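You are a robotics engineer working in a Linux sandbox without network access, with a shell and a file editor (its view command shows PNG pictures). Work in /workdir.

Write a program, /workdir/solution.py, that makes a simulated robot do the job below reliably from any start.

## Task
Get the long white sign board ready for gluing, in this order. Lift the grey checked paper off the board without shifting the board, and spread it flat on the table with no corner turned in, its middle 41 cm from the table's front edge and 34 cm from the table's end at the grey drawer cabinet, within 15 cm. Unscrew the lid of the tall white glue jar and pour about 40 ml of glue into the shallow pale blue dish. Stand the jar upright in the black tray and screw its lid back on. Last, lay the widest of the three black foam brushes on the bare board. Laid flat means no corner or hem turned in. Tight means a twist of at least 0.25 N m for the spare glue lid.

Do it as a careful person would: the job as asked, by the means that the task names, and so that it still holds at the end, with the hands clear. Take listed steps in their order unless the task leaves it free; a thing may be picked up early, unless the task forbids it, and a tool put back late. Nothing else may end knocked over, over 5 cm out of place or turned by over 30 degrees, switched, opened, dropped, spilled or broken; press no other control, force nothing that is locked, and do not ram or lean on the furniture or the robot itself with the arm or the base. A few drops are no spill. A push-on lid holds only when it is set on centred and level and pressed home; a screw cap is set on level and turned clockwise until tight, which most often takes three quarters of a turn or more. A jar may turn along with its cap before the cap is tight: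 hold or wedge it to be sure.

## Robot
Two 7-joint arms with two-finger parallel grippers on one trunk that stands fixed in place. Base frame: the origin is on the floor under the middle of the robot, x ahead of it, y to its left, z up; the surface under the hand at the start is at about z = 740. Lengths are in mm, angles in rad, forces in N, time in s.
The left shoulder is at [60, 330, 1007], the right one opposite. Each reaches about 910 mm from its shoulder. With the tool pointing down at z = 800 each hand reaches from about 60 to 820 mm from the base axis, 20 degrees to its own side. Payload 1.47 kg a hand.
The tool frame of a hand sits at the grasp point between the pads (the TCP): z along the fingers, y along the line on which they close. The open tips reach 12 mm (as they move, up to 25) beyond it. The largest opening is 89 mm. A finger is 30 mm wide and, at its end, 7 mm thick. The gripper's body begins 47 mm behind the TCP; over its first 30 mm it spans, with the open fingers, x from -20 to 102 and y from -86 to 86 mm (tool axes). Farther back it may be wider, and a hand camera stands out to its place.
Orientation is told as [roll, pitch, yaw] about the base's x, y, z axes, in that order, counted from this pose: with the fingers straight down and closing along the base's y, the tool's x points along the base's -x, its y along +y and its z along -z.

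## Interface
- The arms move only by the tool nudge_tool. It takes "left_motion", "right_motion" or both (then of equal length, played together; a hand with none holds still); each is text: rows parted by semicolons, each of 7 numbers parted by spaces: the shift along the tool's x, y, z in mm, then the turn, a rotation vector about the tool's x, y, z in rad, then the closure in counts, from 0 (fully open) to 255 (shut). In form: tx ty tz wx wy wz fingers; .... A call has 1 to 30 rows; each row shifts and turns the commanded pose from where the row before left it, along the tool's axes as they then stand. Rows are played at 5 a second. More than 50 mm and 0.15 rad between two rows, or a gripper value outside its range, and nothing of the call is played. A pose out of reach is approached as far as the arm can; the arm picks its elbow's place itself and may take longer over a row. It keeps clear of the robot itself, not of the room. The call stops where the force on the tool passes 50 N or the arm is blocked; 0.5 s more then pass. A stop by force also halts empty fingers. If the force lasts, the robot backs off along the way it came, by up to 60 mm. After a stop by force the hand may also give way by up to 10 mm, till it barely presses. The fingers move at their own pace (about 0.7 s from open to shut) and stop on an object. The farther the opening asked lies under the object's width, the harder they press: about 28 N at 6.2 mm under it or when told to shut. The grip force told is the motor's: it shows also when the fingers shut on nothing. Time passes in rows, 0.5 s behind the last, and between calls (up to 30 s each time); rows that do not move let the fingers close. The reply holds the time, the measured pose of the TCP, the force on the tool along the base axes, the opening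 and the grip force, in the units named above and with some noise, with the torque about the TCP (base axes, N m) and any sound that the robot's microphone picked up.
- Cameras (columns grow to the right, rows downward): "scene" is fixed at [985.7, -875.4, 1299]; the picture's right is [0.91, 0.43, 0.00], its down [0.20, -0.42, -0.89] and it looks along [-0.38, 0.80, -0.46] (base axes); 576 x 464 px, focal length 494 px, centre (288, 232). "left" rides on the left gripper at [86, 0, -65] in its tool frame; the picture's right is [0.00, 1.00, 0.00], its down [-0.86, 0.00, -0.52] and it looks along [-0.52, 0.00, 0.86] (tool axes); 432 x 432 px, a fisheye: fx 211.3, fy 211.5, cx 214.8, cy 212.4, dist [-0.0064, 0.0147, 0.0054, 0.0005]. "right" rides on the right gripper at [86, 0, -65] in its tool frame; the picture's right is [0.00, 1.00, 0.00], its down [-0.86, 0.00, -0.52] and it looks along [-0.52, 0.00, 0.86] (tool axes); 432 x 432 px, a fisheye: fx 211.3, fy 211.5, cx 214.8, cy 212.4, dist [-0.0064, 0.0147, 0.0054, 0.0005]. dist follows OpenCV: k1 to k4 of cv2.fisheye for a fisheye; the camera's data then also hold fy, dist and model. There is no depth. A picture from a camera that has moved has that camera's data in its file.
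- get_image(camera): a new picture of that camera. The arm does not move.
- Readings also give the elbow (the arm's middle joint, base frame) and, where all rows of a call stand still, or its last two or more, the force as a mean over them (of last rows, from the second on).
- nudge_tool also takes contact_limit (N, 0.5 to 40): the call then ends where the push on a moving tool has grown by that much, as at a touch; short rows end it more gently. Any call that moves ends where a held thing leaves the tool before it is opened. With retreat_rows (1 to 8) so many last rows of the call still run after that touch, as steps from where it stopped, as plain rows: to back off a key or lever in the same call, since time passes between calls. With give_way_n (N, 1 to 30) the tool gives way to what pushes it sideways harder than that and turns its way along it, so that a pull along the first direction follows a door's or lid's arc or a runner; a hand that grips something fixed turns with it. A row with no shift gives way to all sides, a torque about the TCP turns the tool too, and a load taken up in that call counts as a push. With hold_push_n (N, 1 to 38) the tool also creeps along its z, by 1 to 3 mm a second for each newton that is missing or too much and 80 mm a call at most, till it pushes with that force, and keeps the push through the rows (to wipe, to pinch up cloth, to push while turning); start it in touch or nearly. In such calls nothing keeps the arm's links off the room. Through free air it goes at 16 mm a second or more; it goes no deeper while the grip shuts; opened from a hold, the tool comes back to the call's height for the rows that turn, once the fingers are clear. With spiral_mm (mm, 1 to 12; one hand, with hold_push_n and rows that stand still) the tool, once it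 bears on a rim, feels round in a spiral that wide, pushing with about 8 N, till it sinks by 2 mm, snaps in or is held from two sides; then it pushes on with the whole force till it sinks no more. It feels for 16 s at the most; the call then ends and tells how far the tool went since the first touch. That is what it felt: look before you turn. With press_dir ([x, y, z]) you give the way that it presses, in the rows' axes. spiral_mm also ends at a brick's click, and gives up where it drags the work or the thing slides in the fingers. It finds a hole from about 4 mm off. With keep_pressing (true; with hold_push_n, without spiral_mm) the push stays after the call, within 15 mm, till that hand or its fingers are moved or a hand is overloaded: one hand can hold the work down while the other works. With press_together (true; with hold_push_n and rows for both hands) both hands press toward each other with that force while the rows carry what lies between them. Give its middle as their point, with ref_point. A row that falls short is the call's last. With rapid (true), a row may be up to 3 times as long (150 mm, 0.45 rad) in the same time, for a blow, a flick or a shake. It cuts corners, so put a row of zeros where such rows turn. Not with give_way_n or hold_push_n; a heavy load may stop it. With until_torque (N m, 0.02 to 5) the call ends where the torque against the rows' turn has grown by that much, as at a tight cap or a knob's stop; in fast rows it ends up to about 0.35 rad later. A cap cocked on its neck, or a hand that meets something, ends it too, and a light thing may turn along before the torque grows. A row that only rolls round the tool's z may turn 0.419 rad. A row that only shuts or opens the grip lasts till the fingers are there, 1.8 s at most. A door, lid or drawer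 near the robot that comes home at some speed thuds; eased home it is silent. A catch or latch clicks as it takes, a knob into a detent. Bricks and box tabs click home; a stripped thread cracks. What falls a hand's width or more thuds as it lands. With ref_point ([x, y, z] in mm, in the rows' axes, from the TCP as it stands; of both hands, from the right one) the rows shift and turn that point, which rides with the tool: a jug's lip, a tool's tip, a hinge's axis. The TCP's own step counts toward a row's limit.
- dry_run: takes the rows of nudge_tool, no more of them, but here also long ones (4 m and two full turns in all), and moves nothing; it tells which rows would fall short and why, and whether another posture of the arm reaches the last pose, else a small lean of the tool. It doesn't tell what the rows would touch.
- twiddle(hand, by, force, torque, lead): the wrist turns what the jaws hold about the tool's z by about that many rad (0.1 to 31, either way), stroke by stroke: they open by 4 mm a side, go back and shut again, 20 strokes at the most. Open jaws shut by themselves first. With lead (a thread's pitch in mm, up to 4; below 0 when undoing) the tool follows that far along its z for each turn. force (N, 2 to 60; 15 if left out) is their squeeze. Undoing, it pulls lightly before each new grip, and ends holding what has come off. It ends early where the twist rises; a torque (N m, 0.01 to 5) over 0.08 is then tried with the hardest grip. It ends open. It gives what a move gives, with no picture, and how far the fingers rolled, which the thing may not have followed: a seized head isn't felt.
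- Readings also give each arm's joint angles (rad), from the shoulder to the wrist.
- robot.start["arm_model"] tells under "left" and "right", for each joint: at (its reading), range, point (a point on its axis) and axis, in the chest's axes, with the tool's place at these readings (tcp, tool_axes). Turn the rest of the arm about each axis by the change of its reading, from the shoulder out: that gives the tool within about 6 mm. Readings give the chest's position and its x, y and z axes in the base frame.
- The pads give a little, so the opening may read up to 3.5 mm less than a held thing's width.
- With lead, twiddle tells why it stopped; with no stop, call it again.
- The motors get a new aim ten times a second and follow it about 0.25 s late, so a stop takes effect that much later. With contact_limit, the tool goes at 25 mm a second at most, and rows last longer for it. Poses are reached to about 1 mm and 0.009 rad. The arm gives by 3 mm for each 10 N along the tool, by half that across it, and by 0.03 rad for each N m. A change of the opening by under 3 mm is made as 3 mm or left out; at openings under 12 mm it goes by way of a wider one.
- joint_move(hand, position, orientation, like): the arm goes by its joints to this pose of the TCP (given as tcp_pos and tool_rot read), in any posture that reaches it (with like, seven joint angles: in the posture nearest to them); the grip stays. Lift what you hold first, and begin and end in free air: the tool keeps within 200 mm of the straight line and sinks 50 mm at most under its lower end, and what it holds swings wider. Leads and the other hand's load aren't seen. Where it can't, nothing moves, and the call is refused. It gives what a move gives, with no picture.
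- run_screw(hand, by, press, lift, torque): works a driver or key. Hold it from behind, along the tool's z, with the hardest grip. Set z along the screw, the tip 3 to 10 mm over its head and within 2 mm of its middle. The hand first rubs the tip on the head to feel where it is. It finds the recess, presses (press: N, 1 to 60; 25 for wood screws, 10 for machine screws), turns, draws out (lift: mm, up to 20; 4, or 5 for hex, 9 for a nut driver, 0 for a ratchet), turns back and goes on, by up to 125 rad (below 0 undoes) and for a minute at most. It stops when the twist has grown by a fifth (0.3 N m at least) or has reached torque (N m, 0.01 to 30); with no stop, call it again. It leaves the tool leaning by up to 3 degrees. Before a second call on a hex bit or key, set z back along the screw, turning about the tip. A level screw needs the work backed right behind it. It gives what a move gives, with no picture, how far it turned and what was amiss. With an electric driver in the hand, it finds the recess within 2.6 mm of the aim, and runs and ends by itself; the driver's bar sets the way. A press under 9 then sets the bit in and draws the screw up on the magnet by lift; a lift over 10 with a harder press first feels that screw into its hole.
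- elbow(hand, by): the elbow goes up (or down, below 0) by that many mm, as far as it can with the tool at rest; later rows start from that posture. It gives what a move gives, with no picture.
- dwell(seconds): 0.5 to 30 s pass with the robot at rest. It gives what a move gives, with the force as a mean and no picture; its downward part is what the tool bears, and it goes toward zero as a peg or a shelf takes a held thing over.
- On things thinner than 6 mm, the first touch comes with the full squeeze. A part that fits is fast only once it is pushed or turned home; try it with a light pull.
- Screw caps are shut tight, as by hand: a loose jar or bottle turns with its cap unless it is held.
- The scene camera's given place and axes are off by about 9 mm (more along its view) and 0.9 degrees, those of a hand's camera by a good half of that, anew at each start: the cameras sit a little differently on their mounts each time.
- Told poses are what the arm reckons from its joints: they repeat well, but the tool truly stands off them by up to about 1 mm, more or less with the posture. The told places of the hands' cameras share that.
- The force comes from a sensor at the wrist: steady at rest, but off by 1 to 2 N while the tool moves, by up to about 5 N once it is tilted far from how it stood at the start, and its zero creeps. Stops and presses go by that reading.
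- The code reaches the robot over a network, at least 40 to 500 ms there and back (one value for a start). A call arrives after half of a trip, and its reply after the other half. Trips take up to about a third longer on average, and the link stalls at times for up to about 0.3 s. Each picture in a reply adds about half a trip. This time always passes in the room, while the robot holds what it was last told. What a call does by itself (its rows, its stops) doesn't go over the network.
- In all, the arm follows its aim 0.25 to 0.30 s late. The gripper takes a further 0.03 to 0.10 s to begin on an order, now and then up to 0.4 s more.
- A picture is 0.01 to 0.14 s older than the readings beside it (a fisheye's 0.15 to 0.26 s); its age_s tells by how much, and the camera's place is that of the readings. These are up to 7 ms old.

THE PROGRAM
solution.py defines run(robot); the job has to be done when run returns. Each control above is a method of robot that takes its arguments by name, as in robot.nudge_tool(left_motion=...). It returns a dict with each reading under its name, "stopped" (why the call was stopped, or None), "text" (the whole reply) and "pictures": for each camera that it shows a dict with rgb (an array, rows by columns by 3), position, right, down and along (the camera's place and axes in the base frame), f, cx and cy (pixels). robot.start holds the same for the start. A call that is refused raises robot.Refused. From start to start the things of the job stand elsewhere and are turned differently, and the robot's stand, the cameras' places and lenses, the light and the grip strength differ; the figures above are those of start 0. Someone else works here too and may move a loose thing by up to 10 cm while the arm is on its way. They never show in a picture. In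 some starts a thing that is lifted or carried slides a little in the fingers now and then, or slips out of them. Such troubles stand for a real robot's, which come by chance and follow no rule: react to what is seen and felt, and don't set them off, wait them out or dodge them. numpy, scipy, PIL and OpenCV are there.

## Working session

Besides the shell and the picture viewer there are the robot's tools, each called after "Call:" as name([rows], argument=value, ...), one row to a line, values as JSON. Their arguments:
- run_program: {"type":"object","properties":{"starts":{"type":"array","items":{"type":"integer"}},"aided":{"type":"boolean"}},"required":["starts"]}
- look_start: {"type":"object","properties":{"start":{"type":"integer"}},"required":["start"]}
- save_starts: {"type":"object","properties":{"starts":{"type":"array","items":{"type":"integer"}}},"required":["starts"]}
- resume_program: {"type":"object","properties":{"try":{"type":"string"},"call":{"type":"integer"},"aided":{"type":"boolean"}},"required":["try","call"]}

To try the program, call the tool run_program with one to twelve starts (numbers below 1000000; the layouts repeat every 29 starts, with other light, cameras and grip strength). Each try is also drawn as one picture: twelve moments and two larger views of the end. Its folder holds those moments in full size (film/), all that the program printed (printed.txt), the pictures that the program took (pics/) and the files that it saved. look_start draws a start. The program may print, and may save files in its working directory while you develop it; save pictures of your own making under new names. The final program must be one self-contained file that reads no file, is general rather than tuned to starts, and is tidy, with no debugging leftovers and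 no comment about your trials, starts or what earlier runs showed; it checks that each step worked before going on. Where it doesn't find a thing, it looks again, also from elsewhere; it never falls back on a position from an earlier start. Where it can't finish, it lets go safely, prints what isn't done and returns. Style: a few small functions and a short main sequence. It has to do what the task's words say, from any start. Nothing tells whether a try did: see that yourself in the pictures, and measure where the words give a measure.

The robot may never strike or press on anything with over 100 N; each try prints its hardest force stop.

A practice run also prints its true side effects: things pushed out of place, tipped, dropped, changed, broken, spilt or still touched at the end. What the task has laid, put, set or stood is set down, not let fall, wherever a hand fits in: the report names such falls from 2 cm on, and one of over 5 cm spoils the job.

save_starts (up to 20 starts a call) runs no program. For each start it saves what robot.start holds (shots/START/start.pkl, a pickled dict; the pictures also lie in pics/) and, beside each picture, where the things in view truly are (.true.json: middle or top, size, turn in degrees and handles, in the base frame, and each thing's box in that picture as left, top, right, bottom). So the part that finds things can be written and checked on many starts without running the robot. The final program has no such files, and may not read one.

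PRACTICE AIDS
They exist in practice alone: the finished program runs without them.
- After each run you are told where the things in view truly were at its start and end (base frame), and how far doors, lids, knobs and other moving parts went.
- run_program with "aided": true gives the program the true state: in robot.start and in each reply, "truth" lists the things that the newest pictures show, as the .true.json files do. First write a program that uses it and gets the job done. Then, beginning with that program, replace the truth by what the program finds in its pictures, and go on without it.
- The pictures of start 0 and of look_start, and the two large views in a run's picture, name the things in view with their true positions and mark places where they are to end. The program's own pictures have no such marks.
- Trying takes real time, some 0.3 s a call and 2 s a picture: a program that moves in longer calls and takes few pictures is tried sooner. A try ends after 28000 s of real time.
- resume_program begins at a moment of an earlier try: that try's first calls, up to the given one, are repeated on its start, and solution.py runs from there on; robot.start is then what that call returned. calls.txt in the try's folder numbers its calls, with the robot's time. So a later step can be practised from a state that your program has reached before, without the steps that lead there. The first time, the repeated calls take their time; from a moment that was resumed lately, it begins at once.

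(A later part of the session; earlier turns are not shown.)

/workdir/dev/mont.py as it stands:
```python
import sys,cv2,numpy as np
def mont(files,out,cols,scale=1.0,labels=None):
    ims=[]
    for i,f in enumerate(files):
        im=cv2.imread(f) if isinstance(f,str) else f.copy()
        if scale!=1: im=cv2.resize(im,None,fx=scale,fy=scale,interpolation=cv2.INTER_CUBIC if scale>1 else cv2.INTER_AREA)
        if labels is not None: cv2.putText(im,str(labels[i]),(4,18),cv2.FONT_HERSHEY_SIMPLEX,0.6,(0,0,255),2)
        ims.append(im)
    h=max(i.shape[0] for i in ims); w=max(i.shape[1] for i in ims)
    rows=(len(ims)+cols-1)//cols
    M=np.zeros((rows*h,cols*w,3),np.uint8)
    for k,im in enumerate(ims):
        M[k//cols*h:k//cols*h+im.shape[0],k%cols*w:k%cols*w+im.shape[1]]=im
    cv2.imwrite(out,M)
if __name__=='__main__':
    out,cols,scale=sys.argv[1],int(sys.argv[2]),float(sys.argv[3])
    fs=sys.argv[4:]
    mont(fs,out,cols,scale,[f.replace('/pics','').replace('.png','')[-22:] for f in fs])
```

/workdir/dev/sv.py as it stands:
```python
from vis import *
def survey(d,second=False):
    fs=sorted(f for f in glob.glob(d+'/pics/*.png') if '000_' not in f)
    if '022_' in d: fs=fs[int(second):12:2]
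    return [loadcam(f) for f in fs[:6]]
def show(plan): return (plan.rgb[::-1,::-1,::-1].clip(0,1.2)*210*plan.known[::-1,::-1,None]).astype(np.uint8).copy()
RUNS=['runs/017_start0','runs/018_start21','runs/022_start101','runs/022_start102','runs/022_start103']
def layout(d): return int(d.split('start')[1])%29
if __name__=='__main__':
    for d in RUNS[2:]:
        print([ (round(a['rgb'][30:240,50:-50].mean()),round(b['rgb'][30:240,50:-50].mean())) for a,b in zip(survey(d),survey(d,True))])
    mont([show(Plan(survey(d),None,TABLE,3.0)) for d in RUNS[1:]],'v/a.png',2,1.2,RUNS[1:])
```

Call:
run_program(starts=[2,31,60,89,118,147], aided=true)

```text
start 2: the program ran to its end; ended at 37 s after 21 calls; force stops 0; side effects: none; picture: runs/028_start2/film.png
truly, at the start (base frame, mm): long gingham paper middle [761.0, -10.0, 745.0], its own corners [[670.0, 120.0, 745.0], [602.0, -15.0, 745.0], [853.0, -140.0, 745.0], [920.0, -6.0, 745.0]], 100% lying open; left of the table top [635.0, 270.0, 740.0], turned -90.0 degrees; spare glue jar middle [410.0, -292.0, 788.0], turned -97.0 degrees; glue dish middle [480.0, 40.0, 757.0], turned -90.0 degrees; black drip tray top [286.0, 20.0, 743.0], turned 3.0 degrees; wide foam brush middle [446.0, -445.0, 746.0], turned 100.0 degrees; long sign board middle [841.0, -45.0, 742.0], turned -113.0 degrees; spare glue lid middle [410.0, -292.0, 832.0], turned -97.0 degrees; wide foam brush head middle [432.0, -368.0, 747.0]; black drip tray middle [286.0, 18.0, 748.0], turned 3.0 degrees; house-shaped wooden box middle [643.0, -339.0, 758.0], turned -130.0 degrees; red house plaque middle [639.0, -343.0, 749.0], turned -130.0 degrees
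truly, at the end (base frame, mm): long gingham paper middle [631.0, 272.0, 744.0], its own corners [[490.0, 340.0, 749.0], [495.0, 201.0, 763.0], [772.0, 199.0, 740.0], [770.0, 349.0, 740.0]], 100% lying open; left of the table top [635.0, 270.0, 740.0], turned -90.0 degrees; spare glue jar middle [410.0, -292.0, 788.0], turned -97.0 degrees; glue dish middle [480.0, 40.0, 757.0], turned -90.0 degrees; black drip tray top [286.0, 20.0, 743.0], turned 3.0 degrees; wide foam brush middle [446.0, -445.0, 746.0], turned 100.0 degrees; long sign board middle [841.0, -45.0, 742.0], turned -113.0 degrees; blue rag middle [589.0, 516.0, 743.0], its own corners [[507.0, 586.0, 743.0], [519.0, 439.0, 743.0], [665.0, 447.0, 746.0], [655.0, 594.0, 743.0]], 100% lying open; black drip tray middle [286.0, 18.0, 748.0], turned 3.0 degrees; narrow foam brush middle [863.0, 321.0, 746.0], turned -4.0 degrees; pine shelf block middle [762.0, 525.0, 749.0], turned -94.0 degrees; medium foam brush middle [868.0, 370.0, 746.0], turned 2.0 degrees; spare glue lid middle [410.0, -292.0, 832.0], turned -97.0 degrees; wide foam brush head middle [432.0, -368.0, 747.0]; narrow foam brush head middle [938.0, 316.0, 747.0]; medium foam brush head middle [942.0, 373.0, 747.0]
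variant 0 52 2
lean [ 0.  0. -1.] width 1.7
down [629.0, 270.0, 750.0] open 0.89 top 771.0 sides [274. 104. 274. 149.] [753. 760. 740. 740.]
let go [630.0, 270.0, 751.0] open 0.95 top 772.0 sides [279. 124. 275. 150.] [748. 760. 740. 740.]
[ 0.6 -0.1  1.4]
pressed [632.0, 271.0, 750.0] open 0.98 top 775.0 sides [277. 128. 277. 150.] [775. 768. 740. 740.]
end [631.0, 272.0, 744.0] open 1.0 top 763.0 sides [280. 139. 277. 150.] [749. 763. 740. 740.]

start 31: the program ran to its end; ended at 41 s after 15 calls; force stops 0; side effects: none; picture: runs/028_start31/film.png
truly, at the start (base frame, mm): long gingham paper middle [761.0, -10.0, 745.0], its own corners [[670.0, 120.0, 745.0], [602.0, -15.0, 745.0], [853.0, -140.0, 745.0], [920.0, -6.0, 745.0]], 100% lying open; left of the table top [635.0, 270.0, 740.0], turned -90.0 degrees; spare glue jar middle [410.0, -292.0, 788.0], turned -97.0 degrees; glue dish middle [480.0, 40.0, 757.0], turned -90.0 degrees; black drip tray top [286.0, 20.0, 743.0], turned 3.0 degrees; wide foam brush middle [446.0, -445.0, 746.0], turned 100.0 degrees; long sign board middle [841.0, -45.0, 742.0], turned -113.0 degrees; spare glue lid middle [410.0, -292.0, 832.0], turned -97.0 degrees; wide foam brush head middle [432.0, -368.0, 747.0]; black drip tray middle [286.0, 18.0, 748.0], turned 3.0 degrees; house-shaped wooden box middle [643.0, -339.0, 758.0], turned -130.0 degrees; red house plaque middle [639.0, -343.0, 749.0], turned -130.0 degrees
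truly, at the end (base frame, mm): long gingham paper middle [633.0, 274.0, 745.0], its own corners [[494.0, 340.0, 758.0], [494.0, 207.0, 752.0], [772.0, 199.0, 740.0], [772.0, 349.0, 740.0]], 98% lying open; left of the table top [635.0, 270.0, 740.0], turned -90.0 degrees; spare glue jar middle [410.0, -292.0, 788.0], turned -97.0 degrees; glue dish middle [480.0, 40.0, 757.0], turned -90.0 degrees; black drip tray top [286.0, 20.0, 743.0], turned 3.0 degrees; wide foam brush middle [446.0, -445.0, 746.0], turned 100.0 degrees; long sign board middle [841.0, -45.0, 742.0], turned -113.0 degrees; blue rag middle [589.0, 516.0, 743.0], its own corners [[507.0, 586.0, 743.0], [519.0, 439.0, 743.0], [665.0, 447.0, 746.0], [655.0, 594.0, 743.0]], 100% lying open; black drip tray middle [286.0, 18.0, 748.0], turned 3.0 degrees; narrow foam brush middle [863.0, 321.0, 746.0], turned -4.0 degrees; pine shelf block middle [762.0, 525.0, 749.0], turned -94.0 degrees; medium foam brush middle [868.0, 370.0, 746.0], turned 2.0 degrees; spare glue lid middle [410.0, -292.0, 832.0], turned -97.0 degrees; wide foam brush head middle [432.0, -368.0, 747.0]; narrow foam brush head middle [938.0, 316.0, 747.0]; medium foam brush head middle [942.0, 373.0, 747.0]
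variant 0 36 0
lean [ 0.  0. -1.] width 1.6
down [630.0, 275.0, 750.0] open 0.89 top 770.0 sides [272.  98. 275. 150.] [769. 754. 740. 740.]
end [633.0, 274.0, 745.0] open 0.98 top 760.0 sides [278. 133. 278. 150.] [758. 752. 740. 740.]

start 60: the program ran to its end; ended at 42 s after 22 calls; force stops 0; side effects: none; picture: runs/028_start60/film.png
truly, at the start (base frame, mm): long gingham paper middle [761.0, -10.0, 745.0], its own corners [[670.0, 120.0, 745.0], [602.0, -15.0, 745.0], [853.0, -140.0, 745.0], [920.0, -6.0, 745.0]], 100% lying open; left of the table top [635.0, 270.0, 740.0], turned -90.0 degrees; spare glue jar middle [410.0, -292.0, 788.0], turned -97.0 degrees; glue dish middle [480.0, 40.0, 757.0], turned -90.0 degrees; black drip tray top [286.0, 20.0, 743.0], turned 3.0 degrees; wide foam brush middle [446.0, -445.0, 746.0], turned 100.0 degrees; long sign board middle [841.0, -45.0, 742.0], turned -113.0 degrees; spare glue lid middle [410.0, -292.0, 832.0], turned -97.0 degrees; black drip tray middle [286.0, 18.0, 748.0], turned 3.0 degrees; wide foam brush head middle [432.0, -368.0, 747.0]; house-shaped wooden box middle [643.0, -339.0, 758.0], turned -130.0 degrees; red house plaque middle [639.0, -343.0, 749.0], turned -130.0 degrees
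truly, at the end (base frame, mm): long gingham paper middle [633.0, 283.0, 744.0], its own corners [[489.0, 341.0, 757.0], [502.0, 203.0, 762.0], [778.0, 219.0, 740.0], [766.0, 369.0, 740.0]], 100% lying open; left of the table top [635.0, 270.0, 740.0], turned -90.0 degrees; spare glue jar middle [410.0, -292.0, 788.0], turned -97.0 degrees; glue dish middle [480.0, 40.0, 757.0], turned -90.0 degrees; black drip tray top [286.0, 20.0, 743.0], turned 3.0 degrees; wide foam brush middle [446.0, -445.0, 746.0], turned 100.0 degrees; long sign board middle [841.0, -45.0, 742.0], turned -113.0 degrees; blue rag middle [589.0, 516.0, 743.0], its own corners [[507.0, 586.0, 743.0], [519.0, 439.0, 743.0], [665.0, 447.0, 746.0], [655.0, 594.0, 743.0]], 100% lying open; black drip tray middle [286.0, 18.0, 748.0], turned 3.0 degrees; narrow foam brush middle [863.0, 321.0, 746.0], turned -4.0 degrees; pine shelf block middle [762.0, 525.0, 749.0], turned -94.0 degrees; medium foam brush middle [868.0, 370.0, 746.0], turned 2.0 degrees; spare glue lid middle [410.0, -292.0, 832.0], turned -97.0 degrees; wide foam brush head middle [432.0, -368.0, 747.0]; narrow foam brush head middle [938.0, 316.0, 747.0]; medium foam brush head middle [942.0, 373.0, 747.0]
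variant 0 36 2
lean [ 0.  0. -1.] width 1.4
down [630.0, 276.0, 750.0] open 0.9 top 771.0 sides [271. 100. 276. 149.] [768. 754. 740. 740.]
let go [632.0, 279.0, 750.0] open 0.96 top 769.0 sides [277. 126. 279. 150.] [758. 744. 740. 740.]
[0.2 0.4 1.5]
pressed [632.0, 280.0, 755.0] open 0.98 top 780.0 sides [275. 132. 267. 149.] [770. 767. 749. 740.]
end [633.0, 283.0, 744.0] open 1.0 top 762.0 sides [278. 139. 276. 150.] [757. 762. 740. 740.]

start 89: the program ran to its end; ended at 38 s after 16 calls; force stops 0; side effects: none; picture: runs/028_start89/film.png
truly, at the start (base frame, mm): long gingham paper middle [761.0, -10.0, 745.0], its own corners [[670.0, 120.0, 745.0], [602.0, -15.0, 745.0], [853.0, -140.0, 745.0], [920.0, -6.0, 745.0]], 100% lying open; left of the table top [635.0, 270.0, 740.0], turned -90.0 degrees; spare glue jar middle [410.0, -292.0, 788.0], turned -97.0 degrees; glue dish middle [480.0, 40.0, 757.0], turned -90.0 degrees; black drip tray top [286.0, 20.0, 743.0], turned 3.0 degrees; wide foam brush middle [446.0, -445.0, 746.0], turned 100.0 degrees; long sign board middle [841.0, -45.0, 742.0], turned -113.0 degrees; spare glue lid middle [410.0, -292.0, 832.0], turned -97.0 degrees; black drip tray middle [286.0, 18.0, 748.0], turned 3.0 degrees; wide foam brush head middle [432.0, -368.0, 747.0]; house-shaped wooden box middle [643.0, -339.0, 758.0], turned -130.0 degrees; red house plaque middle [639.0, -343.0, 749.0], turned -130.0 degrees
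truly, at the end (base frame, mm): long gingham paper middle [634.0, 268.0, 744.0], its own corners [[667.0, 421.0, 740.0], [524.0, 376.0, 741.0], [595.0, 120.0, 757.0], [741.0, 154.0, 741.0]], 100% lying open; left of the table top [635.0, 270.0, 740.0], turned -90.0 degrees; spare glue jar middle [410.0, -292.0, 788.0], turned -97.0 degrees; glue dish middle [480.0, 40.0, 757.0], turned -90.0 degrees; black drip tray top [286.0, 20.0, 743.0], turned 3.0 degrees; wide foam brush middle [446.0, -445.0, 746.0], turned 100.0 degrees; long sign board middle [841.0, -45.0, 742.0], turned -113.0 degrees; blue rag middle [589.0, 516.0, 743.0], its own corners [[507.0, 586.0, 743.0], [519.0, 439.0, 743.0], [665.0, 447.0, 746.0], [655.0, 594.0, 743.0]], 100% lying open; narrow foam brush middle [863.0, 321.0, 746.0], turned -4.0 degrees; medium foam brush middle [868.0, 370.0, 746.0], turned 2.0 degrees; pine shelf block middle [762.0, 525.0, 749.0], turned -94.0 degrees; narrow foam brush head middle [938.0, 316.0, 747.0]; medium foam brush head middle [942.0, 373.0, 747.0]; black drip tray middle [286.0, 18.0, 748.0], turned 3.0 degrees; yellow squeegee middle [865.0, 545.0, 746.0], turned -174.0 degrees; rinsing cup middle [1025.0, 255.0, 786.0], turned -90.0 degrees
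variant 1 52 0
   call 7 nudge_tool MOVED long gingham paper [760. -16. 748.] -> [766. -15. 804.] tilt None in hand [28.  1. 40.] -> [19.  7. 78.]
lean [ 0.17  0.35 -0.92] width 1.5
   call 9 nudge_tool MOVED long gingham paper [768. -14. 809.] -> [631. 265. 747.] tilt None in hand [19.  7. 80.] -> [26.  4. 49.]
down [631.0, 265.0, 745.0] open 0.88 top 769.0 sides [261. 150. 215. 149.] [740. 750. 756. 740.]
end [634.0, 268.0, 744.0] open 1.0 top 758.0 sides [277. 150. 266. 150.] [740. 741. 757. 741.]

start 118: the program ran to its end; ended at 43 s after 21 calls; force stops 0; side effects: none; picture: runs/028_start118/film.png
truly, at the start (base frame, mm): long gingham paper middle [761.0, -10.0, 745.0], its own corners [[669.0, 120.0, 745.0], [602.0, -14.0, 745.0], [853.0, -140.0, 745.0], [920.0, -6.0, 745.0]], 100% lying open; left of the table top [635.0, 270.0, 740.0], turned -90.0 degrees; spare glue jar middle [410.0, -292.0, 788.0], turned -97.0 degrees; glue dish middle [480.0, 40.0, 757.0], turned -90.0 degrees; black drip tray top [286.0, 20.0, 743.0], turned 3.0 degrees; wide foam brush middle [446.0, -445.0, 746.0], turned 100.0 degrees; long sign board middle [841.0, -45.0, 742.0], turned -113.0 degrees; spare glue lid middle [410.0, -292.0, 832.0], turned -97.0 degrees; black drip tray middle [286.0, 19.0, 748.0], turned 3.0 degrees; wide foam brush head middle [432.0, -368.0, 747.0]
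truly, at the end (base frame, mm): long gingham paper middle [635.0, 271.0, 743.0], its own corners [[653.0, 427.0, 740.0], [515.0, 369.0, 749.0], [611.0, 117.0, 744.0], [752.0, 166.0, 740.0]], 100% lying open; left of the table top [635.0, 270.0, 740.0], turned -90.0 degrees; spare glue jar middle [410.0, -292.0, 788.0], turned -97.0 degrees; glue dish middle [480.0, 40.0, 757.0], turned -90.0 degrees; black drip tray top [286.0, 20.0, 743.0], turned 3.0 degrees; wide foam brush middle [446.0, -445.0, 746.0], turned 100.0 degrees; long sign board middle [841.0, -45.0, 742.0], turned -113.0 degrees; blue rag middle [589.0, 516.0, 743.0], its own corners [[507.0, 586.0, 743.0], [519.0, 439.0, 743.0], [665.0, 447.0, 746.0], [654.0, 594.0, 743.0]], 100% lying open; narrow foam brush middle [863.0, 322.0, 746.0], turned -4.0 degrees; medium foam brush middle [867.0, 370.0, 746.0], turned 2.0 degrees; pine shelf block middle [762.0, 525.0, 749.0], turned -94.0 degrees; narrow foam brush head middle [937.0, 316.0, 747.0]; medium foam brush head middle [942.0, 373.0, 747.0]; black drip tray middle [286.0, 19.0, 748.0], turned 3.0 degrees; yellow squeegee middle [865.0, 545.0, 746.0], turned -174.0 degrees; rinsing cup middle [1025.0, 255.0, 786.0], turned -90.0 degrees
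variant 1 36 2
   call 7 nudge_tool MOVED long gingham paper [758. -15. 747.] -> [764. -14. 802.] tilt None in hand [26. -2. 46.] -> [12.  6. 82.]
lean [ 0.22  0.43 -0.88] width 1.7
   call 9 nudge_tool MOVED long gingham paper [765. -15. 808.] -> [633. 265. 746.] tilt None in hand [11.  6. 82.] -> [23.  4. 54.]
down [631.0, 266.0, 743.0] open 0.94 top 765.0 sides [270. 150. 238. 149.] [740. 740. 745. 740.]
let go [634.0, 266.0, 743.0] open 0.98 top 762.0 sides [276. 150. 257. 150.] [740. 740. 740. 740.]
[0.04933933 0.57273867 1.24663544]
pressed [634.0, 269.0, 759.0] open 0.99 top 784.0 sides [276. 149. 269. 150.] [775. 762. 764. 773.]
end [635.0, 271.0, 743.0] open 1.0 top 753.0 sides [279. 150. 270. 149.] [740. 749. 744. 740.]

start 147: the program crashed; ended at 42 s after 16 calls; force stops 0; side effects: none; picture: runs/028_start147/film.png
truly, at the start (base frame, mm): long gingham paper middle [761.0, -10.0, 745.0], its own corners [[670.0, 120.0, 745.0], [602.0, -15.0, 745.0], [853.0, -140.0, 745.0], [920.0, -6.0, 745.0]], 100% lying open; left of the table top [635.0, 270.0, 740.0], turned -90.0 degrees; spare glue jar middle [410.0, -292.0, 788.0], turned -97.0 degrees; glue dish middle [480.0, 40.0, 757.0], turned -90.0 degrees; black drip tray top [286.0, 20.0, 743.0], turned 3.0 degrees; wide foam brush middle [446.0, -445.0, 746.0], turned 100.0 degrees; long sign board middle [841.0, -45.0, 742.0], turned -113.0 degrees; spare glue lid middle [410.0, -292.0, 832.0], turned -97.0 degrees; wide foam brush head middle [432.0, -368.0, 747.0]; black drip tray middle [286.0, 18.0, 748.0], turned 3.0 degrees; house-shaped wooden box middle [643.0, -339.0, 758.0], turned -130.0 degrees; red house plaque middle [639.0, -343.0, 749.0], turned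 -130.0 degrees
truly, at the end (base frame, mm): long gingham paper middle [632.0, 276.0, 745.0], its own corners [[491.0, 340.0, 754.0], [494.0, 205.0, 745.0], [774.0, 204.0, 740.0], [770.0, 354.0, 740.0]], 99% lying open; left of the table top [635.0, 270.0, 740.0], turned -90.0 degrees; spare glue jar middle [410.0, -292.0, 788.0], turned -97.0 degrees; glue dish middle [480.0, 40.0, 757.0], turned -90.0 degrees; black drip tray top [286.0, 20.0, 743.0], turned 3.0 degrees; wide foam brush middle [446.0, -445.0, 746.0], turned 100.0 degrees; long sign board middle [841.0, -45.0, 742.0], turned -113.0 degrees; blue rag middle [589.0, 516.0, 743.0], its own corners [[507.0, 586.0, 743.0], [519.0, 439.0, 743.0], [665.0, 447.0, 746.0], [655.0, 594.0, 743.0]], 100% lying open; black drip tray middle [286.0, 18.0, 748.0], turned 3.0 degrees; narrow foam brush middle [863.0, 321.0, 746.0], turned -4.0 degrees; pine shelf block middle [762.0, 525.0, 749.0], turned -94.0 degrees; medium foam brush middle [868.0, 370.0, 746.0], turned 2.0 degrees; spare glue lid middle [410.0, -292.0, 832.0], turned -97.0 degrees; wide foam brush head middle [432.0, -368.0, 747.0]; narrow foam brush head middle [938.0, 316.0, 747.0]; medium foam brush head middle [942.0, 373.0, 747.0]
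variant 0 52 1
lean [ 0.  0. -1.] width 1.6
down [630.0, 276.0, 750.0] open 0.89 top 770.0 sides [272.  98. 276. 150.] [769. 756. 740. 740.]
ajar [632.0, 273.0, 746.0] open 0.99 top 761.0 sides [277. 132. 280. 150.] [753. 745. 740. 740.]
   call 16 nudge_tool STOP stopped in row 5 (left hand): the held thing left the tool; the commanded pose is now the measured one
Traceback (most recent call last):
  File "solution.py", line 1285, in run
    hand.move(above(lay, 70), step=10); b.look(hand); show(b, "end")
    ~~~~~~~~~^^^^^^^^^^^^^^^^^^^^^^^^^
  File "solution.py", line 268, in move
    raise Trouble(stopped)
<run_path>.Trouble: stopped in row 5 (left hand): the held thing left the tool; the commanded pose is now the measured one
```

```bash
cd /workdir; ls runs | tail -32 | tr '\n' ' '; grep -l "mouth" runs/*/printed.txt; ls runs/022_start101/pics/*.png | tail -14 | xargs -n1 basename | tr '\n' ' '; ls runs/022_start103/pics/*.png | tail -14 | xargs -n1 basename | tr '\n' ' '; grep -n "mouth\|pics\|_right\|_left" dev/t5.py | head
```

```text
015_start8 016_start10 016_start16 016_start3 017_start0 018_start0 018_start21 019_start0 020_start0 021_start0 022_start101 022_start102 022_start103 023_start40 023_start45 023_start49 023_start60 024_start0 025_start60 026_start2 027_start118 027_start147 027_start2 027_start31 027_start60 027_start89 028_start118 028_start147 028_start2 028_start31 028_start60 028_start89 033_right.png 036_right.png 044_right.png 070_left.png 073_left.png 081_left.png 092_left.png 097_right.png 099_right.png 106_left.png 110_left.png 113_right.png 133_left.png 134_right.png 007_left.png 010_left.png 012_right.png 014_right.png 017_right.png 019_right.png 022_left.png 024_left.png 027_left.png 029_left.png 034_left.png 040_left.png 046_left.png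 052_left.png 7:for d,side,(a,b,c,m),jar,mouth in (('018_start0','right',(19,21,36,156),(439,-299),(342,-48)),('022_start102','right',(93,95,108,199),(353,-114),(328,-13)),('022_start102','right',(79,82,None,None),(289,-228),None),('022_start101','right',(97,99,113,None),(374,28),None),('018_start21','right',(32,35,50,166),(JX,JY),(286,-116))):
8:    L=lambda n:loadcam('runs/%s/pics/%03d_%s.png'%(d,n,side))
19:            f=find_mouth([p],Spot(np.array([*mouth,740.])+[3,-4,0])); print('   mouth',R,f and f.point[:2]-mouth,SCORES[-1])
20:        im=show(Plan([p],(np.array([*mouth,0.]),45),840,0.25)); cv2.circle(im,(180,180),82,(0,0,255),1); ims.append(im)
```

```bash
cd /workdir; python3 dev/mont.py v/a.png 3 1.0 runs/018_start0/pics/156_right.png runs/022_start102/pics/199_right.png runs/018_start21/pics/166_right.png
```

```text
(no output)
```

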